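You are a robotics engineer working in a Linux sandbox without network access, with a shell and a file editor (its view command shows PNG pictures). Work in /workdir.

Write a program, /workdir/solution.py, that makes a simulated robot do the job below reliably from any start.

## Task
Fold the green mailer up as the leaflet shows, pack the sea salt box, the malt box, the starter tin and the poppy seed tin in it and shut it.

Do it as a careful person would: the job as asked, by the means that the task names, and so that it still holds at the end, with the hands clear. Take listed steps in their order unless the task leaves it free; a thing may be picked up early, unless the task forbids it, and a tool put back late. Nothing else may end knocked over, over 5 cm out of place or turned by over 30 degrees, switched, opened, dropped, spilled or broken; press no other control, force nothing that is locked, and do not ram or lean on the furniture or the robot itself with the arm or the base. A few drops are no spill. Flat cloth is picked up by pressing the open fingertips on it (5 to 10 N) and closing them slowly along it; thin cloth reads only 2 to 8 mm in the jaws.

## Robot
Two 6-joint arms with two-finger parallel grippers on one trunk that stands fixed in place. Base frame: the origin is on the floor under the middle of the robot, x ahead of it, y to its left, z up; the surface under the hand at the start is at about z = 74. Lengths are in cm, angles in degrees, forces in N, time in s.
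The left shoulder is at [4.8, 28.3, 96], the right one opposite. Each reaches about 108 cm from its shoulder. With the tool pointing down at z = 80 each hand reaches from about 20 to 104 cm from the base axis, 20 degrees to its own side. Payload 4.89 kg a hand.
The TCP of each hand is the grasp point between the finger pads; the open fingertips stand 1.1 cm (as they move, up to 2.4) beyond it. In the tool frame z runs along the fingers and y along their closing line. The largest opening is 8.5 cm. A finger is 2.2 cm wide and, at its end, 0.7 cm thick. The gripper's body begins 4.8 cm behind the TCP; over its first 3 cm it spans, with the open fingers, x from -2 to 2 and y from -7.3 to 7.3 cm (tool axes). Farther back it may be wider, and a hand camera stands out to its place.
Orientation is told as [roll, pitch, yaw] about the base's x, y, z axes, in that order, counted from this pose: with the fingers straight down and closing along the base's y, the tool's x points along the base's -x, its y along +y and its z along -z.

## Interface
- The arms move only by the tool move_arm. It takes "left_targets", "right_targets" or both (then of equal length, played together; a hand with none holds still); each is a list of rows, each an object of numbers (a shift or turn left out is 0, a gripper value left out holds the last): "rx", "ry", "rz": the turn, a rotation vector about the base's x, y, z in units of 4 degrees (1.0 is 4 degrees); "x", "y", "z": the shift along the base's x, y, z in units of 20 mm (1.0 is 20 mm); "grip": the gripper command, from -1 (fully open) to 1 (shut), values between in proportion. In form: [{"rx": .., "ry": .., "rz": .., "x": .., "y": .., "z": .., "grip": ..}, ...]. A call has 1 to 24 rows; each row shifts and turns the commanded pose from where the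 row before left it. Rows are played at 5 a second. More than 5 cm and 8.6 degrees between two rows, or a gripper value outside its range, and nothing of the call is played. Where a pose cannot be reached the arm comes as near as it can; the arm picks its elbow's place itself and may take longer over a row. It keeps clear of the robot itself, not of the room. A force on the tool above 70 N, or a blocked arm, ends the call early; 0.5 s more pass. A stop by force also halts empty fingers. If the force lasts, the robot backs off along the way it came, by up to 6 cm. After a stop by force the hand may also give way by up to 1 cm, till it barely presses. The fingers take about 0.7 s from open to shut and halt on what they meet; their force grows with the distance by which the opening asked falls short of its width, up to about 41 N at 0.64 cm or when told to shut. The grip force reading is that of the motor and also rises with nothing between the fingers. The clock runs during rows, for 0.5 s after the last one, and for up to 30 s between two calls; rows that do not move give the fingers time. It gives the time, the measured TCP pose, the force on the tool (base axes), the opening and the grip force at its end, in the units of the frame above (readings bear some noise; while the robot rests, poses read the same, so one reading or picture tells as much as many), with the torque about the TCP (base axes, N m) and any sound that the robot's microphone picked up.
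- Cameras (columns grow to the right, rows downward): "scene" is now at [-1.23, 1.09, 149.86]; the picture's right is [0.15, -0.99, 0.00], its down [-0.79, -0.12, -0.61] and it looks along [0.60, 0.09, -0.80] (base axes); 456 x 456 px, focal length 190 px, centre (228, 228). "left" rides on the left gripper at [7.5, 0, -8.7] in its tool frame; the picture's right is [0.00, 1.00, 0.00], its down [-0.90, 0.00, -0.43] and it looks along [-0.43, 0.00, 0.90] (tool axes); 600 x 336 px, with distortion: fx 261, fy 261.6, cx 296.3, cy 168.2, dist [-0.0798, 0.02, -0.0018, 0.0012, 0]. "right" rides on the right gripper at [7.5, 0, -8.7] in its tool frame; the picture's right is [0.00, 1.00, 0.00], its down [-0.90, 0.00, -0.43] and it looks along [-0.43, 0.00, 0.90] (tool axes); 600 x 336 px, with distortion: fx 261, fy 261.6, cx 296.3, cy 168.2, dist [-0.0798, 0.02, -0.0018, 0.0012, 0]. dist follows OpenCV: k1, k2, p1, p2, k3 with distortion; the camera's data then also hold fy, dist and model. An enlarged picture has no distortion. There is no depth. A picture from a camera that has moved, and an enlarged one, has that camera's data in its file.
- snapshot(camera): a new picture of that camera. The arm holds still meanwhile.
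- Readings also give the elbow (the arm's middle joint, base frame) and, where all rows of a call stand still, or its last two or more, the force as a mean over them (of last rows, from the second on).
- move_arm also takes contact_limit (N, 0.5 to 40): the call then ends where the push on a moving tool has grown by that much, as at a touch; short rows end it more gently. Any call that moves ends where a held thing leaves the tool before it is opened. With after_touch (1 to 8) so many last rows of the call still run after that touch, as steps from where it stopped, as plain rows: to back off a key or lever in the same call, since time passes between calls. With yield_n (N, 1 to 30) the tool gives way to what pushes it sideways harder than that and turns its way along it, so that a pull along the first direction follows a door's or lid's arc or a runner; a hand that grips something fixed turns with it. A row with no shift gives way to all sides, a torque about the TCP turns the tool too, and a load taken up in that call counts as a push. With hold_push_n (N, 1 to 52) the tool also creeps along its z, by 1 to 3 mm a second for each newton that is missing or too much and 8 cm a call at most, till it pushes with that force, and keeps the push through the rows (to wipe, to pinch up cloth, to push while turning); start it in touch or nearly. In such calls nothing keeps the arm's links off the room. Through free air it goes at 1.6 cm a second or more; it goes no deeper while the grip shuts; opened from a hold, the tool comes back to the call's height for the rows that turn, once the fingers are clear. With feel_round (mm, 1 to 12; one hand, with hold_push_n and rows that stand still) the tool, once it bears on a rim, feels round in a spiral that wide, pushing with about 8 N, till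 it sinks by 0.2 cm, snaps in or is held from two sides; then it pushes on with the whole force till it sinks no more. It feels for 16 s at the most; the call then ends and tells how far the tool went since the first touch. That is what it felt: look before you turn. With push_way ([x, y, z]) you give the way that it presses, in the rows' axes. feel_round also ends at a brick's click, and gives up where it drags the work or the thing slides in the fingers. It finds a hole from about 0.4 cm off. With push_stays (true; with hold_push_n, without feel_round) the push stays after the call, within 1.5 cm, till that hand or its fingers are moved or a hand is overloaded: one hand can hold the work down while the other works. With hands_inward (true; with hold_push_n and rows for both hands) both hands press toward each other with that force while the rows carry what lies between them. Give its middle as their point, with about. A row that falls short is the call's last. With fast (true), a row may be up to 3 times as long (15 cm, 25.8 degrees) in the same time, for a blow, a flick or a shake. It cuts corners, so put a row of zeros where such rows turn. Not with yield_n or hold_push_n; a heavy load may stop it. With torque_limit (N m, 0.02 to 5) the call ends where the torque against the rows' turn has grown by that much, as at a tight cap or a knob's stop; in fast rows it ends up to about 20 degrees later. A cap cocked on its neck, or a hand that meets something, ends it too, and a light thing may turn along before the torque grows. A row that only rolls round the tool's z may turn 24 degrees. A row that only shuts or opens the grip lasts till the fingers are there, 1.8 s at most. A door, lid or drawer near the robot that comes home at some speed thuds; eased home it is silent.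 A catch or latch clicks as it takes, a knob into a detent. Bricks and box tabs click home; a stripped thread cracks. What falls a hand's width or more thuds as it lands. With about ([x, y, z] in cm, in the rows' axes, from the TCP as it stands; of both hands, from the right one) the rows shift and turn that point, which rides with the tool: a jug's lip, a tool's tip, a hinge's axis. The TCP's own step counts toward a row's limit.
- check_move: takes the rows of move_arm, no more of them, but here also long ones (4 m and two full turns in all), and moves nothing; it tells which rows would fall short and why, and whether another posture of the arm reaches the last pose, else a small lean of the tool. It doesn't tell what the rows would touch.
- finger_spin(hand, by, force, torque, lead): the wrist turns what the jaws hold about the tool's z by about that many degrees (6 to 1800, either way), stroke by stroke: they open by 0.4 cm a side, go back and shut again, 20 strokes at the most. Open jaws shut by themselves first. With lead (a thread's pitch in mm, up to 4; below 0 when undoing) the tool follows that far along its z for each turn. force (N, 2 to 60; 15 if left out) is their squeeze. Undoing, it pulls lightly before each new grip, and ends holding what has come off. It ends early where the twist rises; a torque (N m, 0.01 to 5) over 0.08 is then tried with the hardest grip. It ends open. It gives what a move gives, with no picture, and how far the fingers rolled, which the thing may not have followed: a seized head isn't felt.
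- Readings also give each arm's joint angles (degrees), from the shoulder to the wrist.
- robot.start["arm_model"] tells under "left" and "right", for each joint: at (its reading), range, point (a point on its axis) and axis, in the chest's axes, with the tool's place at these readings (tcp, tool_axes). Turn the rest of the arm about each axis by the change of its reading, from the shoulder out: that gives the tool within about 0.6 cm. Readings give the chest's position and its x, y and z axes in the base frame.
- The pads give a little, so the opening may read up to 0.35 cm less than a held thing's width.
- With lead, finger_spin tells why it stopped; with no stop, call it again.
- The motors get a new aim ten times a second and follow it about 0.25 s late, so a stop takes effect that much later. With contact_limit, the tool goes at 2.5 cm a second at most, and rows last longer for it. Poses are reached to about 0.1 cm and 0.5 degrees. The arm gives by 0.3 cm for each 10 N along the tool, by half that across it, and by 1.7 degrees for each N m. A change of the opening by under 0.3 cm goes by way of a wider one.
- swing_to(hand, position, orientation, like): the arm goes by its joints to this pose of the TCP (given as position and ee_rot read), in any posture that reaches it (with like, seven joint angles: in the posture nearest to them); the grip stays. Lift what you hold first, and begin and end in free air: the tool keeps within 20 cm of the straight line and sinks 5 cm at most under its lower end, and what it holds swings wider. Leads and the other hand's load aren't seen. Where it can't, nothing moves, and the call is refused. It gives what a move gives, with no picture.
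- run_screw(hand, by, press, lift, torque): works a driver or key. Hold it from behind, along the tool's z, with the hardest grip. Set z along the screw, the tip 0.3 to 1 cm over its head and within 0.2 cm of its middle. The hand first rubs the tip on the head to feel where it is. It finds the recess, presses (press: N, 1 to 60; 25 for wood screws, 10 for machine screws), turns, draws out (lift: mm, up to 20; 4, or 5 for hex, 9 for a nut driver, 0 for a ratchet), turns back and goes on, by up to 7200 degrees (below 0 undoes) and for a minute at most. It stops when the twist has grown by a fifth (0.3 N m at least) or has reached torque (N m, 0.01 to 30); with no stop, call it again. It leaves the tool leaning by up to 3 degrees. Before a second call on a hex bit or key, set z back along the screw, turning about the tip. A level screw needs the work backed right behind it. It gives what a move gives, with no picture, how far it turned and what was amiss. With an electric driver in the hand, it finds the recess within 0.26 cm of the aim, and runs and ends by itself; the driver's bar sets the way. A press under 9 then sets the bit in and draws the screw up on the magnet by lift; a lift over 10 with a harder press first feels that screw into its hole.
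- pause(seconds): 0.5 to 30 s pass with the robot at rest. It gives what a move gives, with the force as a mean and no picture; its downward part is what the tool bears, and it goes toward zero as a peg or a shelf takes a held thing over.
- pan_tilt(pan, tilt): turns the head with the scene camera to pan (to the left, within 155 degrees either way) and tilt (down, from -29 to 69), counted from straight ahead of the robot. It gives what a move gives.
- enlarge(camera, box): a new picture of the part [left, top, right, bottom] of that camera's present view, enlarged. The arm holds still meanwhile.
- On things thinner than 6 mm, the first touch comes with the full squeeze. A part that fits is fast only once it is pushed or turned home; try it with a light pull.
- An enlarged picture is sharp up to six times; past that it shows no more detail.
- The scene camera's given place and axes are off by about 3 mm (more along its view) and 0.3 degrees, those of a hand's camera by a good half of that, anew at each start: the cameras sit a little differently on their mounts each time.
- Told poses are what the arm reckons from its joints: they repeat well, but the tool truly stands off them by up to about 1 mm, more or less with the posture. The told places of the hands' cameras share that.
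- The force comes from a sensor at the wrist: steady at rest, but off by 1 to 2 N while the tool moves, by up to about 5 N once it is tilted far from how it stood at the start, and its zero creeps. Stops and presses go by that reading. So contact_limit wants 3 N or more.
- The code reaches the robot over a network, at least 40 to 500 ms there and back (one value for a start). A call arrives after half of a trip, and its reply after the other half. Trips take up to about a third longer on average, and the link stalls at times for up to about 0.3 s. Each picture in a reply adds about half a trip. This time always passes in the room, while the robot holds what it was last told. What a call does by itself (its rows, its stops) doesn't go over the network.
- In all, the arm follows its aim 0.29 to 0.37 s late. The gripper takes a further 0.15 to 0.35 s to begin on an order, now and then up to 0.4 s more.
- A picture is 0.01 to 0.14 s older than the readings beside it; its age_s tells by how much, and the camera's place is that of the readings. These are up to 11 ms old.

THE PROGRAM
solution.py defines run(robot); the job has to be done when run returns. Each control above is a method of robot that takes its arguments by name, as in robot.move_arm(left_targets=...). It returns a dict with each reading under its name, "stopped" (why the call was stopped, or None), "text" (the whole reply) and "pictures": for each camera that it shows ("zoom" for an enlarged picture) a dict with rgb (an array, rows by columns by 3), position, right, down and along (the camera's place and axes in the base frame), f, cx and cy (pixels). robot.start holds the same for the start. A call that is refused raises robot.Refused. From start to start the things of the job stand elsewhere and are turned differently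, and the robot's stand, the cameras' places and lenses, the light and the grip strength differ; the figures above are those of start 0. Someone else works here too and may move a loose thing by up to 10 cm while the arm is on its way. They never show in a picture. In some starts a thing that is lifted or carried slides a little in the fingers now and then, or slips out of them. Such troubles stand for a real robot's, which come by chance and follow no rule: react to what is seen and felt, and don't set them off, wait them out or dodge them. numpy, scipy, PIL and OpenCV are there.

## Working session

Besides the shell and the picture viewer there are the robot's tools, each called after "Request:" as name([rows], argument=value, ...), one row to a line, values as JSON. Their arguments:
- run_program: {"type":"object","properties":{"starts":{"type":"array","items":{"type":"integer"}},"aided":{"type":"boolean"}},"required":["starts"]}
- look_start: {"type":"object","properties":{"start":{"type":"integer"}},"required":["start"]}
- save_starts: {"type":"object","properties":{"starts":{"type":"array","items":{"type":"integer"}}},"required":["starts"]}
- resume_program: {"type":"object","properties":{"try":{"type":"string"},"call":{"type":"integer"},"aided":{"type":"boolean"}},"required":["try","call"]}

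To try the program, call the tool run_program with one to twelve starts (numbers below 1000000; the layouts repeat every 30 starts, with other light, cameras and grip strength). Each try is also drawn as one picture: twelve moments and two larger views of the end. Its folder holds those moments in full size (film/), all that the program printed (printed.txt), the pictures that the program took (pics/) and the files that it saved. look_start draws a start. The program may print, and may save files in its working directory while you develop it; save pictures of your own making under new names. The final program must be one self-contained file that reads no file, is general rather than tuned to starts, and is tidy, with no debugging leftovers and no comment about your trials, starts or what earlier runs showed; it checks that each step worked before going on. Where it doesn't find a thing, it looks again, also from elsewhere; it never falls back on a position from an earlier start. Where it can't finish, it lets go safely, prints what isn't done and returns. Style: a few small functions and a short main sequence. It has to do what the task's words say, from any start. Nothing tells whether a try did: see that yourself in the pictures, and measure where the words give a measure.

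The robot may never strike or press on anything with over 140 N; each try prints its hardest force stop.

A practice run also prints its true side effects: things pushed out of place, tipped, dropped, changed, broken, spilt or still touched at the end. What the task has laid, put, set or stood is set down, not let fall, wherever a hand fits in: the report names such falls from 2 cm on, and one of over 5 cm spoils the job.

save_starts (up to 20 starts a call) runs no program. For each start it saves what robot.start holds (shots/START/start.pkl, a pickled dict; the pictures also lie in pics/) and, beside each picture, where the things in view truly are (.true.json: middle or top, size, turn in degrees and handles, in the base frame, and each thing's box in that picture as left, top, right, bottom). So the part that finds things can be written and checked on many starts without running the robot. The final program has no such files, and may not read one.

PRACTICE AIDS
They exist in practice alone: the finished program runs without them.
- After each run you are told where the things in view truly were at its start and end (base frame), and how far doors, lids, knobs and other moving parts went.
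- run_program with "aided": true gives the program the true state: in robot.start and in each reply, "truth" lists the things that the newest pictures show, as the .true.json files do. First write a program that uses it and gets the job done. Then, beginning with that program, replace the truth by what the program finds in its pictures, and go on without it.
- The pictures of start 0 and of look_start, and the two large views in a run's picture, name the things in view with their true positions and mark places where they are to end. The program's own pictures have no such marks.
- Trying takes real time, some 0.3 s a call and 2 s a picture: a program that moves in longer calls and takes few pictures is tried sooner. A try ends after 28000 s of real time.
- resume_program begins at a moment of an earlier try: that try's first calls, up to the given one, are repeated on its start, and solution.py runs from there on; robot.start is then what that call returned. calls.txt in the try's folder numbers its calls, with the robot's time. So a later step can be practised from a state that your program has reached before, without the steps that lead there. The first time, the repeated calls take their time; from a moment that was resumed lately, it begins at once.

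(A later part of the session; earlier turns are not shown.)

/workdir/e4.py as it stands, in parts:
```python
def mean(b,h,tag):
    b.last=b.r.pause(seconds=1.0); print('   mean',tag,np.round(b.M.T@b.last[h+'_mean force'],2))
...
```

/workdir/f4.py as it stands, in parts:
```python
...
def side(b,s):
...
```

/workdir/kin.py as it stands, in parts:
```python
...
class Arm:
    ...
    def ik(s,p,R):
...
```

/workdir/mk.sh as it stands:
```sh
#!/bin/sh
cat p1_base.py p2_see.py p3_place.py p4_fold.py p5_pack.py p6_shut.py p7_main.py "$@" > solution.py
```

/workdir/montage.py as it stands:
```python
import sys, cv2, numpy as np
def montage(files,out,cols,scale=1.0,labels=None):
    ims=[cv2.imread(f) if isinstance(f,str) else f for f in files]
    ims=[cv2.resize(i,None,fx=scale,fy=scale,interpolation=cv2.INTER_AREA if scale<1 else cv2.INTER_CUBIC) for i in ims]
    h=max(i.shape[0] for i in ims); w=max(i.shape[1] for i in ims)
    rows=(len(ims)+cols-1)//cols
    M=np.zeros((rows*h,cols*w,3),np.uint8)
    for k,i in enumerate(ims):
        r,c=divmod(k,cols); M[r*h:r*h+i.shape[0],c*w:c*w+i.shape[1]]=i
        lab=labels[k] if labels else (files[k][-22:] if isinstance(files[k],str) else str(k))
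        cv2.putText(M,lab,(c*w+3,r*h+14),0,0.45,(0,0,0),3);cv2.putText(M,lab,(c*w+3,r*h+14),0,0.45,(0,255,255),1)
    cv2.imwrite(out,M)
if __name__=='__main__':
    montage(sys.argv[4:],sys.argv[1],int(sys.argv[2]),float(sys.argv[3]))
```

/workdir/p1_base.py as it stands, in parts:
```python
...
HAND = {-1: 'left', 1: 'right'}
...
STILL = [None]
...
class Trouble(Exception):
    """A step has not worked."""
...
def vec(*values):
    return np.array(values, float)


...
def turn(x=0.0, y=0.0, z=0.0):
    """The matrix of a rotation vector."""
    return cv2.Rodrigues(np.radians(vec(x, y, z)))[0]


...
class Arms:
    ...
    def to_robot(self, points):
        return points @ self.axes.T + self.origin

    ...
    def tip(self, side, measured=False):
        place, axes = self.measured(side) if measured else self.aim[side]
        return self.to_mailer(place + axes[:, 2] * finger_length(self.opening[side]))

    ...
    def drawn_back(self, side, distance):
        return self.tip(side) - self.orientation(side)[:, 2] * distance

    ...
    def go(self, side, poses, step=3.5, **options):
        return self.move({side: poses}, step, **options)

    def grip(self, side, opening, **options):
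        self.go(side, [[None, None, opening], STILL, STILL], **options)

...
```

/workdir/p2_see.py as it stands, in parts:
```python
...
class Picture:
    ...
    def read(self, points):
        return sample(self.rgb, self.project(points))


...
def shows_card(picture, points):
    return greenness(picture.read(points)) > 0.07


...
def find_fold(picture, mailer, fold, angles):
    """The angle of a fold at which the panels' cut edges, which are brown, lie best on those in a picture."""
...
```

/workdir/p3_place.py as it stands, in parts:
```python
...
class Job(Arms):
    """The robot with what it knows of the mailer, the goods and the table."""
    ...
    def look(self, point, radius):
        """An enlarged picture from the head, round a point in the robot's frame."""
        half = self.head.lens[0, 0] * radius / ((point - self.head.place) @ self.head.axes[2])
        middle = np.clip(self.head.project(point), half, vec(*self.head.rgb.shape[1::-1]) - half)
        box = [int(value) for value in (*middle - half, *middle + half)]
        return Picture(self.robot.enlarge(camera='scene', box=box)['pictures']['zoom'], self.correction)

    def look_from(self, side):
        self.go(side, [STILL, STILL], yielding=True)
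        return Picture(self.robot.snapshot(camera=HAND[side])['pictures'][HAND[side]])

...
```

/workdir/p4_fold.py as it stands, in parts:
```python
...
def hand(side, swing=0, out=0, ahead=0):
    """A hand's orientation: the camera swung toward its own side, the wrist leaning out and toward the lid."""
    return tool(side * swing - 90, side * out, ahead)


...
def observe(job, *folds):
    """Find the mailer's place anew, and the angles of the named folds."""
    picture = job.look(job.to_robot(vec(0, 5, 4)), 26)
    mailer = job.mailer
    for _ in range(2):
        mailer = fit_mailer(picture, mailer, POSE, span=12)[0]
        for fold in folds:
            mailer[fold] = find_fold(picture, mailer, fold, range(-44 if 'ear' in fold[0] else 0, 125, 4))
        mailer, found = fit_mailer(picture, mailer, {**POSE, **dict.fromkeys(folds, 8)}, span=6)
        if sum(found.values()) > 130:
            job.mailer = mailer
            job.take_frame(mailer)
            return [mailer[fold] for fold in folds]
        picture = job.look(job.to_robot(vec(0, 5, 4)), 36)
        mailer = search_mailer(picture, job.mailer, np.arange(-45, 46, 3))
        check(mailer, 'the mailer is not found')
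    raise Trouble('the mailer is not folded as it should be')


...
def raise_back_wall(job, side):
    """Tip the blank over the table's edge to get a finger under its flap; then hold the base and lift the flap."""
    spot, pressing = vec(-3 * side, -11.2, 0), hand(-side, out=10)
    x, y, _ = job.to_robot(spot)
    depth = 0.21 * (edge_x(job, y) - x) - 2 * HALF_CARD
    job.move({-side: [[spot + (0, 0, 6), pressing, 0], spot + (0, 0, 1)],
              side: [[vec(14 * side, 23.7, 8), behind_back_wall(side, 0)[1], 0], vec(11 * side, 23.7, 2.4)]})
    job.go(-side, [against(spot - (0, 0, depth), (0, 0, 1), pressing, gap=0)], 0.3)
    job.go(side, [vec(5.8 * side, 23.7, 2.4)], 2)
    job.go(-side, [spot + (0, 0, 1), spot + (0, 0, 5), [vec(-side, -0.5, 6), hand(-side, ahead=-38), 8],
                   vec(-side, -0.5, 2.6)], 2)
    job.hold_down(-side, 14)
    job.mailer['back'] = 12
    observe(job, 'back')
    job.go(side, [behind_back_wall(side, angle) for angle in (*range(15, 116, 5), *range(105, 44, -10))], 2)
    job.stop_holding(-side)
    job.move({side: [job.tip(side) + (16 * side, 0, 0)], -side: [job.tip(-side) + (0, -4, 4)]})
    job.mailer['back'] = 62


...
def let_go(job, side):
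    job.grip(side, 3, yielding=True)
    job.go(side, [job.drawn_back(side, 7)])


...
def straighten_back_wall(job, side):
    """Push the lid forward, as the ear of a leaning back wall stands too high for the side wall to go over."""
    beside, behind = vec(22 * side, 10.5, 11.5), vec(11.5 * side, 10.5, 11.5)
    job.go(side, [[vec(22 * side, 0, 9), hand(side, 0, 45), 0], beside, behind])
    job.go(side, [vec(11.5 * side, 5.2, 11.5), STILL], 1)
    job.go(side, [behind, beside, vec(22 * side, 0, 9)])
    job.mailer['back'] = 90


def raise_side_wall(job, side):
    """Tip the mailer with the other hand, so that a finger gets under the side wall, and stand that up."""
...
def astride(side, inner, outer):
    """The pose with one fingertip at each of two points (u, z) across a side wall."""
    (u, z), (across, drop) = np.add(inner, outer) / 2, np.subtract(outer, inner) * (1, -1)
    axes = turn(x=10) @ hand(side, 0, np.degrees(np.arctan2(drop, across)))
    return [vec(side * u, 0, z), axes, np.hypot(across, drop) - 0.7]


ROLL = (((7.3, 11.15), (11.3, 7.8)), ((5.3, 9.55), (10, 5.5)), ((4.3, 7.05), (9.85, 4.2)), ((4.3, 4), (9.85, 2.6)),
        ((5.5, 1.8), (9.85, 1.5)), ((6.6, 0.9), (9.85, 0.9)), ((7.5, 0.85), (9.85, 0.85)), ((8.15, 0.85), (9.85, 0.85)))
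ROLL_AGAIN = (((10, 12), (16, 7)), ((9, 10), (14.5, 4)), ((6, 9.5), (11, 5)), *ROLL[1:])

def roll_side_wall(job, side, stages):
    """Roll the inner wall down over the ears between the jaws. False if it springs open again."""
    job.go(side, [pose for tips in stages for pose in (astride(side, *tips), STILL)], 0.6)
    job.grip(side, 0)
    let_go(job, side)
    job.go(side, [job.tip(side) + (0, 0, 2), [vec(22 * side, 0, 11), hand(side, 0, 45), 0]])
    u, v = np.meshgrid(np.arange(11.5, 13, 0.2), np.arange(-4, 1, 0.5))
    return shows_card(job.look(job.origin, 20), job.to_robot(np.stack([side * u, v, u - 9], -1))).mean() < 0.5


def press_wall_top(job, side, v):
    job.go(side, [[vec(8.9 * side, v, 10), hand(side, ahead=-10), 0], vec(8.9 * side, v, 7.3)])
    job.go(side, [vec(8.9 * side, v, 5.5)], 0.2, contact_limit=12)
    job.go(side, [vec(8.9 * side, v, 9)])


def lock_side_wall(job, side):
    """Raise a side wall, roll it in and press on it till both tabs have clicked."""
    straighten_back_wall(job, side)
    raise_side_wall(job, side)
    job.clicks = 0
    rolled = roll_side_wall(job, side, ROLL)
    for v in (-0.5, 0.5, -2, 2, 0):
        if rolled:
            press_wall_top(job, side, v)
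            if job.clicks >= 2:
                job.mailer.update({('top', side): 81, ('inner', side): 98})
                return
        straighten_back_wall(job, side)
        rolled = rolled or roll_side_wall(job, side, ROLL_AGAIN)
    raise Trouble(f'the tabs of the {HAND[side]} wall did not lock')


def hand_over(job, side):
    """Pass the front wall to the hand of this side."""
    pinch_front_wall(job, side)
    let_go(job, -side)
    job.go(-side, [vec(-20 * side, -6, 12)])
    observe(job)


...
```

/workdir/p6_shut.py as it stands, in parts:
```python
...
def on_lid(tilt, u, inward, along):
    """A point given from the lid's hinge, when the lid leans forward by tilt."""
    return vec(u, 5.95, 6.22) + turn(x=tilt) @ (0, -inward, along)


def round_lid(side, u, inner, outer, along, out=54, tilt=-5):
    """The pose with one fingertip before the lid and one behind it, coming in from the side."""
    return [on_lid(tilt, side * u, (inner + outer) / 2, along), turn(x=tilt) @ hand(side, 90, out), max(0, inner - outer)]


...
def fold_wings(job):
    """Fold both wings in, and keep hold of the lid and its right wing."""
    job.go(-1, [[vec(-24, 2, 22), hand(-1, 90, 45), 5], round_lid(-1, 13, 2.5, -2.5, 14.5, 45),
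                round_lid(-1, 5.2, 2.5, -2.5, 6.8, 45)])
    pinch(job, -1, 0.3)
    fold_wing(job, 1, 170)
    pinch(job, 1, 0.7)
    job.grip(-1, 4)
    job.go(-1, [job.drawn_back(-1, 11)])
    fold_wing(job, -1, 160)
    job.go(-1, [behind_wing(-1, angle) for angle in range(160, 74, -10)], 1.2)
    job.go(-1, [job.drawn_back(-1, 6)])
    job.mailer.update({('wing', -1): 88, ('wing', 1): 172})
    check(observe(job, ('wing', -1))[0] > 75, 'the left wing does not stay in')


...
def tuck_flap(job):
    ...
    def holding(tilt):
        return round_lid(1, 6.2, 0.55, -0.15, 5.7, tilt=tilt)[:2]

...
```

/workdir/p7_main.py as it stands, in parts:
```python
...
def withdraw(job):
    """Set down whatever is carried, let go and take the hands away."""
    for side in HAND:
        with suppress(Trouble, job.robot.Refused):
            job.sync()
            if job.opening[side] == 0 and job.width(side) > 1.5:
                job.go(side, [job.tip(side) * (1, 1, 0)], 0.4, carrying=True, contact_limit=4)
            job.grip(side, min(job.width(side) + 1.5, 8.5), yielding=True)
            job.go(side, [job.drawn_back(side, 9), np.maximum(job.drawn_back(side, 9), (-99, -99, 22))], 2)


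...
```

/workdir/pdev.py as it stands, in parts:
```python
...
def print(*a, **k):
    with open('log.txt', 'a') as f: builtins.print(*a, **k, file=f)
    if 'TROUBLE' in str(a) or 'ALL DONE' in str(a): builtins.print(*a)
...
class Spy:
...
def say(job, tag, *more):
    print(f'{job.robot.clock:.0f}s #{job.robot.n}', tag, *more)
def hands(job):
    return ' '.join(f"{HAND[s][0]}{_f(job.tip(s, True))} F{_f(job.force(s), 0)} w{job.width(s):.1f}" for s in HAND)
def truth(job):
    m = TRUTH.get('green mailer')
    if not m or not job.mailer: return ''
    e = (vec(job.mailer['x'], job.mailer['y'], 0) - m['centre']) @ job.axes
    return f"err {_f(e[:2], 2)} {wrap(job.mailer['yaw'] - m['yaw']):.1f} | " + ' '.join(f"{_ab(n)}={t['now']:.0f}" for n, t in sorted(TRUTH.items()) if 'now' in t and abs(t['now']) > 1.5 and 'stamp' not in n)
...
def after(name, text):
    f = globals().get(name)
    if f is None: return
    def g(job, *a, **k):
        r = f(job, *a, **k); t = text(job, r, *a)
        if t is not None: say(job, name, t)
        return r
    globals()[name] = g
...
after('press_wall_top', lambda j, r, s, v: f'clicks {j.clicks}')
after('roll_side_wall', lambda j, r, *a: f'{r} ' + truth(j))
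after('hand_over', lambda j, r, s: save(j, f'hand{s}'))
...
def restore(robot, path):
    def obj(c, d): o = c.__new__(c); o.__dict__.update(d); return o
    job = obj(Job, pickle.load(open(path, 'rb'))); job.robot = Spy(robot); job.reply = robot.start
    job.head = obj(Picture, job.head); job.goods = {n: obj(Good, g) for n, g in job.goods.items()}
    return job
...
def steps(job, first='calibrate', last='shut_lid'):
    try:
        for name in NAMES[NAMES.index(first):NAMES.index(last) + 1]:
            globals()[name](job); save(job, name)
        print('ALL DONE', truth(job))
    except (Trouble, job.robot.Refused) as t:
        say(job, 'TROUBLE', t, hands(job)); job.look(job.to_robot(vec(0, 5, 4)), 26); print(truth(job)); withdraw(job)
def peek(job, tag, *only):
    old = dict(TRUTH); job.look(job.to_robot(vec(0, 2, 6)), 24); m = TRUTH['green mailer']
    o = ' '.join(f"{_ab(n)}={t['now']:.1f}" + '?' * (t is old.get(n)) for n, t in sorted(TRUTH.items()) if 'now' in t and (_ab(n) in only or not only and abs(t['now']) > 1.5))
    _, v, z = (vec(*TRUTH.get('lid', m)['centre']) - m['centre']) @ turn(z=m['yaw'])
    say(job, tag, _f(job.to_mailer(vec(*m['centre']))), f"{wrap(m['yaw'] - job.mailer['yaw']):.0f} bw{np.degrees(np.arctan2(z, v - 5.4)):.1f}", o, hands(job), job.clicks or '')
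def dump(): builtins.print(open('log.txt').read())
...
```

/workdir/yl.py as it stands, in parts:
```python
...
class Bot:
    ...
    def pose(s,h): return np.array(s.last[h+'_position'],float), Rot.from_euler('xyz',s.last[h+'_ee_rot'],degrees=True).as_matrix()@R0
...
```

```bash
cd /workdir; for s in 2 8 7; do echo "== $s"; sed -n '/SAVED place_blank/,$p' runs/074_start$s/log.txt | grep -v "held thing" | cut -c1-200; done
```

```text
== 2
122s #81 SAVED place_blank
136s #88 observe [67.2 1.1 -89.3] e[-0.0 0.0]1 back=14/10
151s #94 observe [67.3 1.2 -90.4] e[-0.2 -0.0]-0 back=42/46
192s #112 observe [67.2 1.3 -90.1] e[-0.2 -0.0]-0 back=94/92
192s #112 SAVED fold_back_wall
221s #124 observe [72.2 0.7 -90.1] e[-0.0 -0.0]-0 front=91/90
221s #125 observe [72.2 0.7 -90.1] e[-0.0 0.0]-0
221s #125 SAVED fold_front_wall
233s #130 observe [72.3 0.7 -90.3] e[0.0 -0.0]-0 back=81/80 LBE=100/82
244s #135 observe [72.3 0.7 -90.2] e[0.0 -0.0]-0 back=83/83 LFE=80/87
258s #142 observe [72.3 1.0 -90.5] e[-0.3 0.0]-0
258s #142 SAVED hand-1
271s #147 observe [72.3 1.0 -90.4] e[-0.3 0.0]-0 back=79/78 RBE=83/84
283s #152 observe [72.3 1.0 -90.5] e[-0.4 0.0]-0 back=81/80 RFE=100/87
303s #160 observe [72.4 0.7 -90.3] e[-0.0 0.0]-0 back=19/90 RO=97/90
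316s #165 observe [72.6 1.0 -88.8] e[-0.4 0.3]1 back=78/92 RO=95/90
329s #170 observe [72.6 0.9 -88.9] e[-0.3 0.3]1 back=68/92 RO=95/90
342s #175 observe [72.6 0.9 -89.2] e[-0.3 0.3]1 back=71/79 RO=95/90
363s #180 TROUBLE a hand did not get to its place l[-4.9 -5.7 3.6] F[-1 -1 1] w0.3 r[8.5 0.2 1.9] F[-5 -1 21] w2.2
err [-0.22 0.27] 0.8 | BW=72 FW=90 LBE=82 LFE=86 RBE=89 RFE=90 RIW=117 RLW=62 ROW=90 RWT=47
== 8
165s #86 SAVED place_blank
182s #93 observe [66.9 -2.2 -89.5] e[0.0 -0.1]-0 back=15/10
199s #100 observe [66.9 -2.2 -88.7] e[0.0 -0.0]0 back=43/46
242s #118 observe [66.8 -2.2 -89.2] e[0.0 -0.1]-0 back=96/94
242s #118 SAVED fold_back_wall
272s #130 observe [71.8 -2.4 -89.2] e[0.1 -0.1]-0 front=89/89
272s #131 observe [71.8 -2.5 -89.2] e[0.2 0.0]-0
272s #131 SAVED fold_front_wall
285s #136 observe [71.8 -2.5 -89.2] e[0.2 -0.1]-0 back=81/80 LBE=100/83
297s #141 observe [71.8 -2.4 -89.1] e[0.1 0.0]-0 back=81/80 LFE=80/88
312s #148 observe [71.8 -2.4 -89.2] e[-0.0 -0.1]-0
312s #148 SAVED hand-1
326s #153 observe [71.9 -2.3 -89.2] e[-0.1 -0.0]-0 back=79/79 RBE=83/83
339s #158 observe [71.9 -2.3 -89.3] e[-0.1 -0.0]-0 back=81/81 RFE=104/87
360s #166 observe [71.9 -2.4 -89.5] e[0.1 -0.0]-0 back=18/91 RO=94/89
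375s #171 observe [72.2 -2.4 -87.8] e[0.1 0.3]1 back=78/92 RO=94/88
389s #176 observe [72.2 -2.6 -87.9] e[0.2 0.3]1 back=64/91 RO=98/89
403s #181 observe [72.2 -2.6 -88.2] e[0.2 0.3]1 back=69/78 RO=98/88
424s #186 TROUBLE a hand did not get to its place l[-5.1 -5.7 3.5] F[9 1 -1] w0.3 r[8.0 0.2 2.1] F[-16 -4 24] w2.8
err [0.11 0.25] 0.8 | BW=68 FW=89 LBE=83 LFE=87 RBE=89 RFE=90 RIW=114 RLW=59 ROW=90 RWT=42
== 7
136s #82 SAVED place_blank
152s #89 observe [67.6 0.0 -89.3] e[0.4 0.3]1 back=14/10
168s #96 observe [67.5 -0.1 -90.3] e[0.5 0.2]1 back=59/46
208s #114 observe [67.4 0.0 -90.7] e[0.2 0.3]0 back=96/93
208s #114 SAVED fold_back_wall
236s #126 observe [72.5 -0.5 -90.2] e[0.4 0.2]1 front=90/90
236s #127 observe [72.4 -0.5 -90.3] e[0.4 -0.0]1
236s #127 SAVED fold_front_wall
248s #132 observe [72.4 -0.5 -90.4] e[0.4 0.0]1 back=81/80 LBE=104/83
259s #137 observe [72.4 -0.4 -90.2] e[0.3 -0.0]1 back=82/80 LFE=80/88
273s #144 observe [72.4 0.1 -89.9] e[-0.1 0.0]0
273s #144 SAVED hand-1
287s #149 observe [72.4 0.1 -89.8] e[-0.1 0.0]0 back=80/78 RBE=81/83
298s #154 observe [72.5 0.1 -89.8] e[-0.1 0.1]0 back=83/82 RFE=100/86
316s #162 observe [72.5 0.0 -89.6] e[-0.0 0.1]0 back=90/91 RO=92/90
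332s #169 roll_side_wall True err [-0.01 0.04] 0.4 | BW=88 FW=89 LBE=83 LFE=88 RBE=90 RFE=90 RIW=101 ROW=90 RWT=78
338s #172 press_wall_top clicks 2
352s #179 observe [72.7 -0.2 -89.4] e[0.3 0.2]1
352s #179 SAVED hand1
373s #187 observe [72.8 -0.2 -89.7] e[0.2 0.2]0 back=92/91 LO=91/90
389s #194 roll_side_wall True err [0.19 0.15] 0.3 | BW=90 FW=89 LBE=90 LFE=90 LIW=107 LOW=90 LWT=70 RBE=90 RFE=90 RIW=98 ROW=90 RWT=81
395s #197 press_wall_top clicks 0
409s #203 press_wall_top clicks 0
423s #209 press_wall_top clicks 0
437s #215 press_wall_top clicks 0
450s #221 press_wall_top clicks 0
459s #224 TROUBLE the tabs of the left wall did not lock l[-22.1 0.1 8.9] F[-2 0 1] w0.0 r[5.0 -5.5 3.5] F[-1 -0 0] w0.3
err [0.09 -0.05] 0.3 | BW=91 FW=88 LBE=87 LFE=87 LIW=63 LLW=9 LOW=49 LWT=54 RBE=90 RFE=90 RIW=98 ROW=90 RWT=81
```

```bash
cd /workdir && python3 - <<'E'
s=open('p4_fold.py').read()
s=s.replace("""            mailer[fold] = find_fold(picture, mailer, fold, range(-44 if 'ear' in fold[0] else 0, 125, 4))
""","""            least = -44 if 'ear' in fold[0] else 56 if fold == 'back' and 'front' in mailer else 0
            mailer[fold] = find_fold(picture, mailer, fold, range(least, 125, 4))
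""")
s=s.replace("""    job.mailer['back'] = 12
    observe(job, 'back')
""","""    job.mailer['back'] = 10
    observe(job)
""")
open('p4_fold.py','w').write(s)
E
cat > main.py <<'E'
def run(robot):
    job=restore(robot,'/workdir/runs/074_start7/job_hand1.pkl')
    K='BW','LBE','LOW','LWT','LIW','LLW'; side=-1
    straighten_back_wall(job, side); raise_side_wall(job, side); job.clicks=0
    job.go(side, [pose for tips in ROLL for pose in (astride(side, *tips), STILL)], 0.6); say(job,'rolled',hands(job))
    job.grip(side,0); peek(job,'shut',*K); job.look_from(side); print(truth(job))
    job.grip(side,3,yielding=True); peek(job,'3',*K); job.look_from(side); print(truth(job))
    job.go(side, [job.drawn_back(side, 7)]); peek(job,'up',*K)
    job.go(side, [[vec(8.9 * side, -0.5, 10), hand(side, ahead=-10), 0], vec(8.9 * side, -0.5, 7.3)])
    for k in (4,4,4,4):
        job.go(side, [vec(8.9 * side, -0.5, 5.5)], 0.2, contact_limit=k); peek(job,'press',*K)
    dump()
E
./mk.sh pdev.py main.py
```

```text
(no output)
```

Request:
resume_program(try="074_start7", call=179, aided=true)

```text
start 7: the program ran to its end; ended at 398 s after 29 calls; force stops 0; side effects: kit box front is still touched; kit box left roll is still touched; picture: runs/075_start7/film.png
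truly, at the start (base frame, cm): green mailer middle [78.5, 11.4, 74.1], turned -117.0 degrees; sea salt box middle [91.3, 43.8, 74.9], turned -17.0 degrees; green mailer inside top [78.8, 11.3, 74.3], turned -117.0 degrees; malt box middle [67.2, -19.8, 74.9], turned 90.0 degrees; starter tin middle [76.7, 36.1, 74.9], turned -172.0 degrees; poppy seed tin middle [76.6, -14.9, 74.9], turned 115.0 degrees; green mailer left front ear middle [76.1, 25.3, 74.1], turned to -0.0 degrees (shut 90.0, open 0.0); green mailer front wall middle [70.9, 15.2, 74.1], turned to 0.0 degrees (shut 90.0, open 0.0); green mailer right front ear middle [66.0, 5.0, 74.1], turned to -0.0 degrees (shut 90.0, open 0.0); blue handle middle [70.9, 56.0, 77.0], turned 0.0 degrees; green mailer left outer wall middle [84.0, 22.5, 74.1], turned to -0.0 degrees (shut 90.0, open 0.0); green mailer left wall top middle [85.5, 25.6, 74.1], turned to 0.0 degrees (shut 90.0, open 0.0); green mailer left inner wall middle [87.0, 28.5, 74.1], turned to 0.0 degrees (shut 90.0, open 0.0); green mailer right inner wall middle [69.9, -5.7, 74.1], turned to 0.0 degrees (shut 90.0, open 0.0); green mailer right wall top middle [71.4, -2.7, 74.1], turned to 0.0 degrees (shut 90.0, open 0.0); green mailer right outer wall middle [72.9, 0.3, 74.1], turned to -0.0 degrees (shut 90.0, open 0.0)
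truly, at the end (base frame, cm): green mailer middle [72.7, 0.0, 74.2], turned -90.0 degrees; sea salt box middle [91.3, 43.8, 74.9], turned -17.0 degrees; green mailer inside top [73.1, 0.0, 74.3], turned -90.0 degrees; malt box middle [81.9, -27.0, 74.9], turned 180.0 degrees; starter tin middle [76.7, 36.1, 74.9], turned -172.0 degrees; poppy seed tin middle [64.6, -27.9, 74.9], turned 111.0 degrees; green mailer left wall top middle [72.6, 9.0, 80.3], turned to 80.7 degrees (shut 90.0, open 0.0); green mailer right front ear middle [69.6, -9.1, 77.2], turned to 89.5 degrees (shut 90.0, open 0.0); green mailer left inner wall middle [72.6, 8.6, 77.4], turned to 98.5 degrees (shut 90.0, open 0.0); green mailer left outer wall middle [72.6, 9.3, 77.2], turned to 89.6 degrees (shut 90.0, open 0.0); green mailer front wall middle [67.2, -0.1, 77.2], turned to 88.9 degrees (shut 90.0, open 0.0); green mailer left front ear middle [69.5, 9.0, 77.1], turned to 89.5 degrees (shut 90.0, open 0.0); green mailer right wall top middle [72.7, -9.0, 80.4], turned to 80.8 degrees (shut 90.0, open 0.0); green mailer right inner wall middle [72.7, -8.7, 77.4], turned to 98.4 degrees (shut 90.0, open 0.0); green mailer right outer wall middle [72.7, -9.4, 77.3], turned to 89.6 degrees (shut 90.0, open 0.0); green mailer right back ear middle [75.7, -9.0, 77.1], turned to 89.5 degrees (shut 90.0, open 0.0)
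truly, parts that move: green mailer left front ear turns from 90 (shut) to 0 (open) degrees: -0 at the start, -0 to 169.6 on the way, 89.5 at the end; green mailer front wall turns from 90 (shut) to 0 (open) degrees: 0 at the start, -2.9 to 89.7 on the way, 88.9 at the end; green mailer right front ear turns from 90 (shut) to 0 (open) degrees: -0 at the start, -0 to 166.2 on the way, 89.5 at the end; green mailer left outer wall turns from 90 (shut) to 0 (open) degrees: -0 at the start, -0 to 90.4 on the way, 89.6 at the end; green mailer left wall top turns from 90 (shut) to 0 (open) degrees: 0 at the start, 0 to 99.1 on the way, 80.7 at the end; green mailer left inner wall turns from 90 (shut) to 0 (open) degrees: 0 at the start, 0 to 109.4 on the way, 98.5 at the end; green mailer right inner wall turns from 90 (shut) to 0 (open) degrees: 0 at the start, 0 to 109.5 on the way, 98.4 at the end; green mailer right wall top turns from 90 (shut) to 0 (open) degrees: 0 at the start, -0.5 to 99.3 on the way, 80.8 at the end
371s #8 observe [72.8 -0.2 -89.4] e[0.2 0.2]1 back=92/91 LO=91/90
   stop: stopped in row 24 (left hand): the held thing left the tool
380s #10 rolled l[-8.7 0.1 1.2] F[3 -2 8] w2.0 r[4.9 -5.6 3.5] F[-4 -1 -2] w0.3
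383s #12 shut [-0.0 -0.1 0.2] -1 bw180.0 BW=91.3? LBE=89.5 LIW=109.3 LLW=1.2? LOW=90.0 LWT=70.8 l[-9.0 0.1 1.2] F[-4 -0 8] w0.9 r[5.0 -5.6 3.5] F[1 1 -1] w0.3 
err [0.03 0.08] 0.6 | BW=91 FW=89 LBE=90 LFE=90 LIW=109 LOW=90 LWT=71 RBE=90 RFE=90 RIW=98 ROW=90 RWT=81
387s #16 3 [-0.1 -0.1 0.2] -1 bw180.0 BW=91.3? LBE=89.5 LIW=102.7 LLW=1.2? LOW=89.7 LWT=76.5 l[-8.9 0.1 0.9] F[-0 0 1] w3.0 r[5.0 -5.6 3.5] F[-1 0 -0] w0.3 
err [0.13 0.08] 0.6 | BW=91 FW=89 LBE=90 LFE=90 LIW=102 LOW=90 LWT=77 RBE=90 RFE=90 RIW=98 ROW=90 RWT=81
390s #20 up [-0.1 -0.2 0.2] -1 bw180.0 BW=91.3? LBE=89.5? LIW=102.1 LLW=1.1 LOW=89.7 LWT=77.0 l[-8.9 -1.2 7.8] F[-0 -0 0] w3.0 r[5.0 -5.6 3.5] F[-0 0 -0] w0.3 
393s #23 press [-0.1 -0.1 0.2] -1 bw180.0 BW=91.3? LBE=89.5 LIW=98.5 LLW=1.1 LOW=89.6 LWT=80.7 l[-8.7 -0.5 6.6] F[1 -0 1] w0.0 r[4.9 -5.6 3.5] F[-2 -0 -1] w0.3 2
395s #25 press [-0.1 -0.1 0.2] -1 bw180.0 BW=91.3? LBE=89.5 LIW=98.5 LLW=1.1 LOW=89.6 LWT=80.7 l[-8.7 -0.5 6.6] F[1 -0 2] w0.0 r[4.9 -5.6 3.5] F[-2 -0 -1] w0.3 2
396s #27 press [-0.1 -0.1 0.2] -1 bw180.0 BW=91.3? LBE=89.5 LIW=98.5 LLW=1.1 LOW=89.6 LWT=80.7 l[-8.7 -0.5 6.6] F[2 -0 1] w0.0 r[4.9 -5.6 3.5] F[-2 -0 -1] w0.3 2
398s #29 press [-0.2 -0.1 0.2] -1 bw180.0 BW=91.3? LBE=89.5 LIW=98.5 LLW=1.1 LOW=89.6 LWT=80.7 l[-8.7 -0.5 6.6] F[1 -1 0] w0.0 r[4.9 -5.6 3.5] F[-2 -0 -1] w0.3 2
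```

```bash
cd /workdir && tail -8 runs/074_start4/log.txt | cut -c1-220; ls runs/074_start4/film; python3 montage.py /tmp/m.png 2 1 $(ls runs/074_start4/film/* | tail -4)
```

```text
451s #254 put_down True [3.3 0.4 2.8]
454s #258 find_in_tray [3.2 0.5 3.2] m0.09 e[0.3 0.1 0.1]
457s #259 SAVED pack_goods
491s #271 observe [73.7 4.0 -92.1] e[0.1 0.3]-0 LW=86/85
491s #271 SAVED fold_wings
   stop: stopped in row 2 (right hand): the arm was blocked (forearm on something outside)
509s #277 TROUBLE a hand was stopped: stopped in row 2 (right hand): the arm was blocked (forearm on something outside); the commanded pose is now the measured one l[-1.1 -1.2 11.1] F[-2 0 2] w0.0 r[6.1 0.6 9.3] F[1 -1 -
err [0.26 -1.01] 2.9 | BW=91 FW=88 LBE=90 LFE=90 LIW=98 LLW=88 LOW=90 LWT=81 LID=61 RBE=90 RFE=90 RIW=98 RLW=165 ROW=90 RWT=81 TF=98
00_0s.png
01_23s.png
02_47s.png
03_79s.png
04_111s.png
05_140s.png
06_181s.png
07_225s.png
08_279s.png
09_349s.png
10_433s.png
11_519s.png
```

View /tmp/m.png

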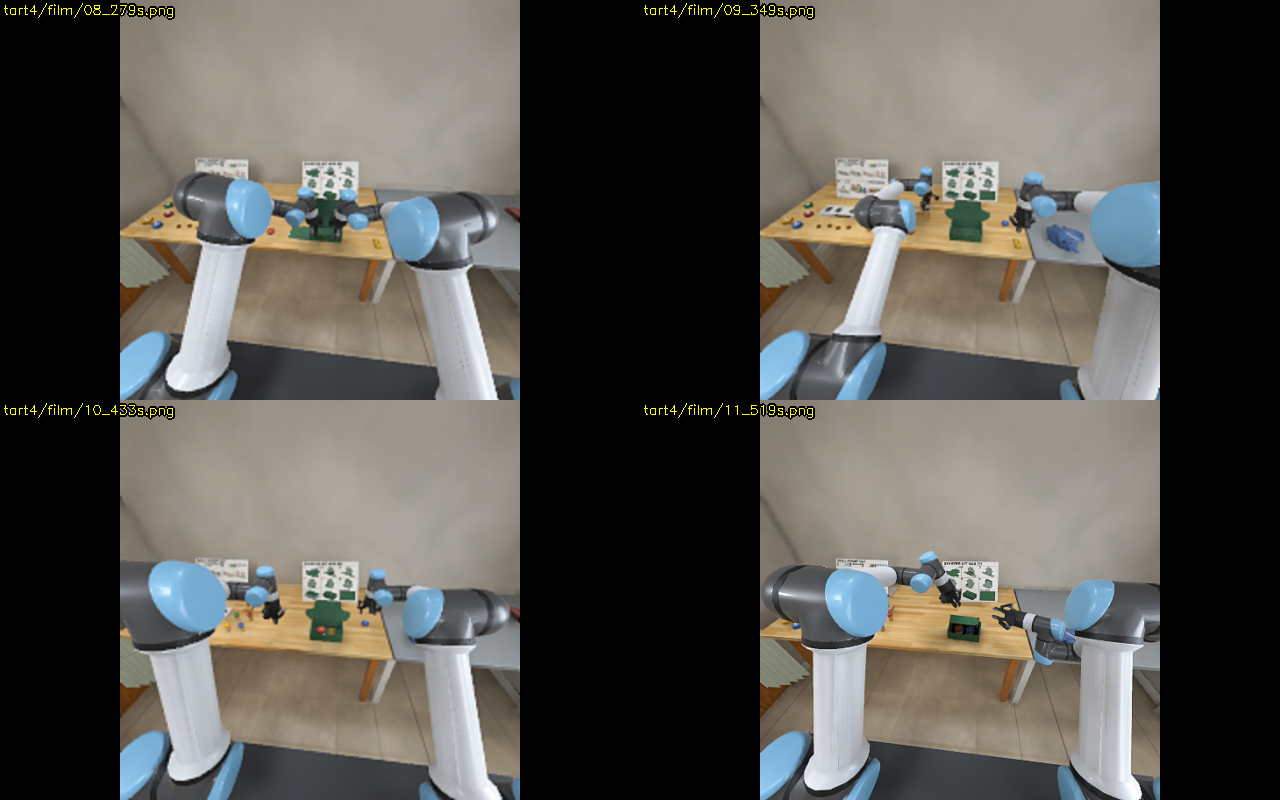

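```bash
cd /workdir && cat > t9.py <<'E'
import kin
exec(''.join(open(f).read() for f in ('p1_base.py','p2_see.py','p3_place.py','p4_fold.py','p5_pack.py','p6_shut.py')))
def low(x,y,yaw,out,tilts,along=5.7):
    arm=kin.Arm('right'); A=turn(z=yaw); o=[]
    def go(pose):
        R=A@pose[1]; p=vec(x,y,74)+A@pose[0]-R[:,2]*2.39
        for k in range(3): e=arm.ik(p,R)
        return e
    for k in np.linspace(0,1,8): go([vec(20,0,12),hand(1,90*k,out*k)])
    for t in range(-5,max(tilts)+1):
        e=go(round_lid(1,6.2,.55,-.15,along,out,t))
        if t in tilts: o.append(f"{t}:w1({arm.P[3][0]:.0f},{arm.P[3][1]:.0f},{arm.P[3][2]-74:.1f}) w2z{arm.P[4][2]-74:.0f}"+('!' if e>.1 else ''))
    return ' '.join(o)
if __name__=='__main__':
    for x,y,yaw in ((73.7,4,-92),(72,3,-94),(73,0,-88),(72,-8,-88),(72,9,-90),(77,8,-90),(77,-8,-90)):
        for out in (54,45): print(x,y,yaw,out,low(x,y,yaw,out,(50,56,60,65)))
E
python3 t9.py
```

```text
73.7 4 -92 54 50:w1(58,-37,11.5) w2z12 56:w1(57,-36,9.2) w2z9 60:w1(57,-36,7.7) w2z8 65:w1(57,-36,5.7) w2z6
73.7 4 -92 45 50:w1(56,-34,13.6) w2z14 56:w1(55,-34,11.0) w2z11 60:w1(55,-34,9.3) w2z9 65:w1(55,-34,7.1) w2z7
72 3 -94 54 50:w1(55,-37,11.4) w2z11 56:w1(55,-37,9.2) w2z9 60:w1(54,-37,7.6) w2z8 65:w1(54,-37,5.7) w2z6
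72 3 -94 45 50:w1(54,-34,13.5) w2z14 56:w1(53,-34,11.0) w2z11 60:w1(53,-34,9.2) w2z9 65:w1(52,-34,7.0) w2z7
73 0 -88 54 50:w1(57,-41,12.3) w2z12 56:w1(56,-41,9.8) w2z10 60:w1(56,-41,8.1) w2z8 65:w1(56,-41,6.1) w2z6
73 0 -88 45 50:w1(55,-38,14.1) w2z14 56:w1(55,-38,11.4) w2z11 60:w1(54,-38,9.6) w2z10 65:w1(54,-38,7.3) w2z7
72 -8 -88 54 50:w1(53,-48,13.5) w2z13 56:w1(53,-48,10.8) w2z11 60:w1(52,-48,9.0) w2z9 65:w1(52,-48,6.7) w2z7
72 -8 -88 45 50:w1(52,-45,14.8) w2z15 56:w1(51,-46,12.0) w2z12 60:w1(51,-46,10.1) w2z10 65:w1(50,-46,7.6) w2z8
72 9 -90 54 50:w1(58,-32,11.4) w2z11 56:w1(58,-32,9.1) w2z9 60:w1(58,-32,7.6) w2z8 65:w1(57,-32,5.7) w2z6
72 9 -90 45 50:w1(57,-30,13.5) w2z13 56:w1(56,-29,11.0) w2z11 60:w1(56,-29,9.2) w2z9 65:w1(55,-29,7.0) w2z7
77 8 -90 54 50:w1(63,-33,11.5) w2z11 56:w1(62,-33,9.2) w2z9 60:w1(62,-33,7.7) w2z8 65:w1(62,-33,5.7) w2z6
77 8 -90 45 50:w1(61,-31,13.6) w2z14 56:w1(60,-30,11.0) w2z11 60:w1(60,-30,9.3) w2z9 65:w1(60,-30,7.1) w2z7
77 -8 -90 54 50:w1(58,-47,13.0) w2z13 56:w1(57,-48,10.4) w2z10 60:w1(57,-48,8.6) w2z9 65:w1(57,-48,6.4) w2z6
77 -8 -90 45 50:w1(56,-45,14.5) w2z15 56:w1(56,-45,11.7) w2z12 60:w1(55,-45,9.9) w2z10 65:w1(55,-45,7.5) w2z7
```

```bash
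cd /workdir && python3 - <<'E'
s=open('p6_shut.py').read()
s=s.replace('''def round_lid(side, u, inner, outer, along, out=54, tilt=-5):
    """The pose with one fingertip before the lid and one behind it, coming in from the side."""
    return [on_lid(tilt, side * u, (inner + outer) / 2, along), turn(x=tilt) @ hand(side, 90, out), max(0, inner - outer)]
''','''def round_lid(side, u, inner, outer, along, tilt=-5):
    """The pose with one fingertip before the lid and one behind it, coming in from the side.

    The hand is kept steep, so that the forearm stays clear of the table when the lid comes down.
    """
    return [on_lid(tilt, side * u, (inner + outer) / 2, along), turn(x=tilt) @ hand(side, 90, 43), max(0, inner - outer)]
''')
s=s.replace("round_lid(-1, 13, 2.5, -2.5, 14.5, 45)","round_lid(-1, 13, 2.5, -2.5, 14.5)").replace("round_lid(-1, 5.2, 2.5, -2.5, 6.8, 45)","round_lid(-1, 5.2, 2.5, -2.5, 6.8)")
s=s.replace("5.7, tilt=tilt)[:2]","5.7, tilt)[:2]")
open('p6_shut.py','w').write(s)

s=open('p4_fold.py').read()
old=s[s.index("def roll_side_wall"):s.index("def hand_over")]
new='''def roll_side_wall(job, side, stages):
    """Roll the inner wall down over the ears between the jaws, and squeeze it home."""
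    job.go(side, [pose for tips in stages for pose in (astride(side, *tips), STILL)], 0.6, yielding=True)
    job.go(side, [[None, None, 0], *[STILL] * 4], yielding=True)
    let_go(job, side)


def sprung_open(job, side):
    """Whether the side wall is seen to slant outward."""
    job.go(side, [job.tip(side) + (0, 0, 2), [vec(22 * side, 0, 11), hand(side, 0, 45), 0]])
    u, v = np.meshgrid(np.arange(11.5, 13, 0.2), np.arange(-4, 1, 0.5))
    return shows_card(job.look(job.origin, 20), job.to_robot(np.stack([side * u, v, u - 9], -1))).mean() > 0.5


def press_wall_top(job, side, v):
    job.go(side, [[vec(8.9 * side, v, 10), hand(side, ahead=-10), 0], vec(8.9 * side, v, 7.3)])
    job.go(side, [vec(8.9 * side, v, 5.5)], 0.2, contact_limit=12)
    job.go(side, [vec(8.9 * side, v, 9)])


def lock_side_wall(job, side):
    """Raise a side wall, roll it in and press on it till both tabs have clicked."""
    straighten_back_wall(job, side)
    raise_side_wall(job, side)
    job.clicks = 0
    roll_side_wall(job, side, ROLL)
    for v in (-0.5, 0.5, -1.5, 1.5) * 2:
        if sprung_open(job, side):
            job.mailer['outer', side] = 48
            straighten_back_wall(job, side)
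            job.clicks = 0
            roll_side_wall(job, side, ROLL_AGAIN)
            continue
        press_wall_top(job, side, v)
        if job.clicks >= 2:
            job.mailer.update({('outer', side): 90, ('top', side): 81, ('inner', side): 98})
            return
    raise Trouble(f'the tabs of the {HAND[side]} wall did not lock')


'''
s=s.replace(old,new)
open('p4_fold.py','w').write(s)
s=open('p7_main.py').read()
s=s.replace("    for side in HAND:\n        with suppress","    for side in sorted(HAND, key=job.width, reverse=True):\n        with suppress")
open('p7_main.py','w').write(s)
s=open('pdev.py').read()
s=s.replace("after('roll_side_wall', lambda j, r, *a: f'{r} ' + truth(j))","after('sprung_open', lambda j, r, *a: f'{r} ' + truth(j))")
open('pdev.py','w').write(s)
E
cat > main.py <<'E'
def run(robot):
    job=restore(robot,'/workdir/runs/074_start4/job_pack_goods.pkl')
    after('fold_wing', lambda j,r,*a: peek(j,'wing','BW','LID','LLW','RLW','TF'))
    after('tuck_flap', lambda j,r,*a: peek(j,'tuck','BW','LID','LLW','RLW','TF','FW'))
    steps(job,'fold_wings'); dump()
E
./mk.sh pdev.py main.py
```

```text
(no output)
```

Request:
resume_program(try="074_start4", call=259, aided=true)

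```text
start 4: the program ran to its end; ended at 534 s after 32 calls; force stops 0; side effects: none; picture: runs/076_start4/film.png
truly, at the start (base frame, cm): green mailer middle [75.7, 7.0, 74.1], turned -95.0 degrees; sea salt box middle [95.3, 34.7, 74.9], turned -99.0 degrees; green mailer inside top [76.1, 7.0, 74.3], turned -95.0 degrees; malt box middle [67.9, -25.3, 74.9], turned -175.0 degrees; starter tin middle [71.2, 38.0, 74.9], turned 126.0 degrees; poppy seed tin middle [83.9, -13.9, 74.9], turned -163.0 degrees; blue handle middle [70.9, 56.0, 77.0], turned 0.0 degrees; green mailer left front ear middle [68.5, 19.1, 74.1], turned to -0.0 degrees (shut 90.0, open 0.0); green mailer left inner wall middle [77.4, 26.1, 74.1], turned to 0.0 degrees (shut 90.0, open 0.0); green mailer left wall top middle [77.1, 22.8, 74.1], turned to 0.0 degrees (shut 90.0, open 0.0); red handle middle [80.9, 55.0, 77.0], turned 0.0 degrees; green mailer left outer wall middle [76.8, 19.4, 74.1], turned to -0.0 degrees (shut 90.0, open 0.0); yellow handle middle [69.9, 64.5, 77.0], turned 0.0 degrees; green mailer right front ear middle [66.4, -3.5, 74.1], turned to -0.0 degrees (shut 90.0, open 0.0); green mailer right inner wall middle [74.0, -12.0, 74.1], turned to 0.0 degrees (shut 90.0, open 0.0); green mailer right wall top middle [74.3, -8.7, 74.1], turned to 0.0 degrees (shut 90.0, open 0.0)
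truly, at the end (base frame, cm): green mailer middle [74.4, 3.8, 74.1], turned -97.0 degrees; sea salt box middle [75.5, 7.1, 75.2], turned 170.0 degrees; green mailer inside top [74.8, 3.8, 74.3], turned -97.0 degrees; starter tin middle [75.4, 7.6, 77.1], turned 116.0 degrees; poppy seed tin middle [74.2, 0.5, 77.1], turned -176.0 degrees; green mailer left wall top middle [75.5, 12.8, 80.3], turned to 81.1 degrees (shut 90.0, open 0.0); green mailer right wall top middle [73.3, -5.1, 80.3], turned to 81.0 degrees (shut 90.0, open 0.0); green mailer left front ear middle [72.1, 13.2, 77.3], turned to 89.4 degrees (shut 90.0, open 0.0); green mailer right front ear middle [69.9, -4.7, 77.3], turned to 89.4 degrees (shut 90.0, open 0.0); green mailer left outer wall middle [75.5, 13.1, 77.2], turned to 89.6 degrees (shut 90.0, open 0.0); green mailer right outer wall middle [73.2, -5.5, 77.2], turned to 89.6 degrees (shut 90.0, open 0.0); green mailer left inner wall middle [75.4, 12.4, 77.4], turned to 98.1 degrees (shut 90.0, open 0.0); green mailer left lid wing middle [75.5, 12.0, 77.8], turned to 89.0 degrees (shut 90.0, open 0.0); green mailer right inner wall middle [73.3, -4.8, 77.4], turned to 98.2 degrees (shut 90.0, open 0.0); green mailer right lid wing middle [73.5, -3.8, 77.8], turned to 103.2 degrees (shut 90.0, open 0.0); green mailer right back ear middle [76.2, -5.5, 77.0], turned to 89.5 degrees (shut 90.0, open 0.0)
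truly, parts that move: green mailer left front ear turns from 90 (shut) to 0 (open) degrees: -0 at the start, -0 to 166.2 on the way, 89.4 at the end; green mailer left inner wall turns from 90 (shut) to 0 (open) degrees: 0 at the start, 0 to 109.4 on the way, 98.1 at the end; green mailer left wall top turns from 90 (shut) to 0 (open) degrees: 0 at the start, 0 to 98.9 on the way, 81.1 at the end; green mailer left outer wall turns from 90 (shut) to 0 (open) degrees: -0 at the start, -0 to 90.3 on the way, 89.6 at the end; green mailer right front ear turns from 90 (shut) to 0 (open) degrees: -0 at the start, -0 to 165.8 on the way, 89.4 at the end; green mailer right inner wall turns from 90 (shut) to 0 (open) degrees: 0 at the start, 0 to 109.5 on the way, 98.2 at the end; green mailer right wall top turns from 90 (shut) to 0 (open) degrees: 0 at the start, -0.5 to 98.7 on the way, 81 at the end; green mailer left back ear turns from 90 (shut) to 0 (open) degrees: 0 at the start, -69.3 to 161.4 on the way, 89.5 at the end
ALL DONE err [0.13 0.14] -0.0 | BW=91 FW=83 LBE=90 LFE=89 LIW=98 LLW=89 LOW=90 LWT=81 LID=91 RBE=90 RFE=89 RIW=98 RLW=103 ROW=90 RWT=81 TF=88
474s #5 wing [-0.1 0.5 0.2] -1 bw87.5 BW=90.3? LLW=0.7 LID=-4.7 RLW=169.5 TF=1.0 l[-5.2 6.6 13.0] F[-3 -2 -0] w0.3 r[6.3 6.2 11.9] F[1 -0 -0] w0.8 2
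486s #11 wing [-0.2 0.5 0.2] -1 bw87.5 BW=90.2? LLW=158.1 LID=-4.8 RLW=172.0 TF=1.0 l[-6.3 6.0 11.9] F[-4 -0 -1] w1.4 r[6.3 6.2 11.9] F[2 -2 -1] w0.6 2
491s #14 observe [73.7 3.9 -92.0] e[0.1 0.3]0 LW=87/86
491s #14 SAVED fold_wings
512s #22 tuck [-0.1 0.9 0.1] -5 bw120.2 BW=91.3? FW=82.9 LLW=88.4 LID=62.9 RLW=103.3 TF=98.5 l[-1.0 -1.2 10.8] F[-2 0 1] w0.0 r[12.4 -5.3 11.2] F[-1 -0 -0] w1.6 2
524s #27 observe [74.5 3.7 -97.0] e[0.1 0.1]-0
530s #31 lid_gap -0.10 err [0.13 0.14] -0.0 | BW=91 FW=83 LBE=90 LFE=89 LIW=98 LLW=89 LOW=90 LWT=81 LID=91 RBE=90 RFE=89 RIW=98 RLW=103 ROW=90 RWT=81 TF=88
534s #32 SAVED shut_lid
ALL DONE err [0.13 0.14] -0.0 | BW=91 FW=83 LBE=90 LFE=89 LIW=98 LLW=89 LOW=90 LWT=81 LID=91 RBE=90 RFE=89 RIW=98 RLW=103 ROW=90 RWT=81 TF=88
```

```bash
cd /workdir && python3 - <<'E'
s=open('p4_fold.py').read()
s=s.replace('''    """Push the lid forward, as the ear of a leaning back wall stands too high for the side wall to go over."""
''','''    """Push the lid forward if it leans back, as the ear then stands too high for the side wall to go over."""
    if observe(job, 'back')[0] > 88:
        return
''')
open('p4_fold.py','w').write(s)
E
cat > main.py <<'E'
def run(robot):
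    steps(Job(Spy(robot)))
E
./mk.sh pdev.py main.py
```

```text
(no output)
```

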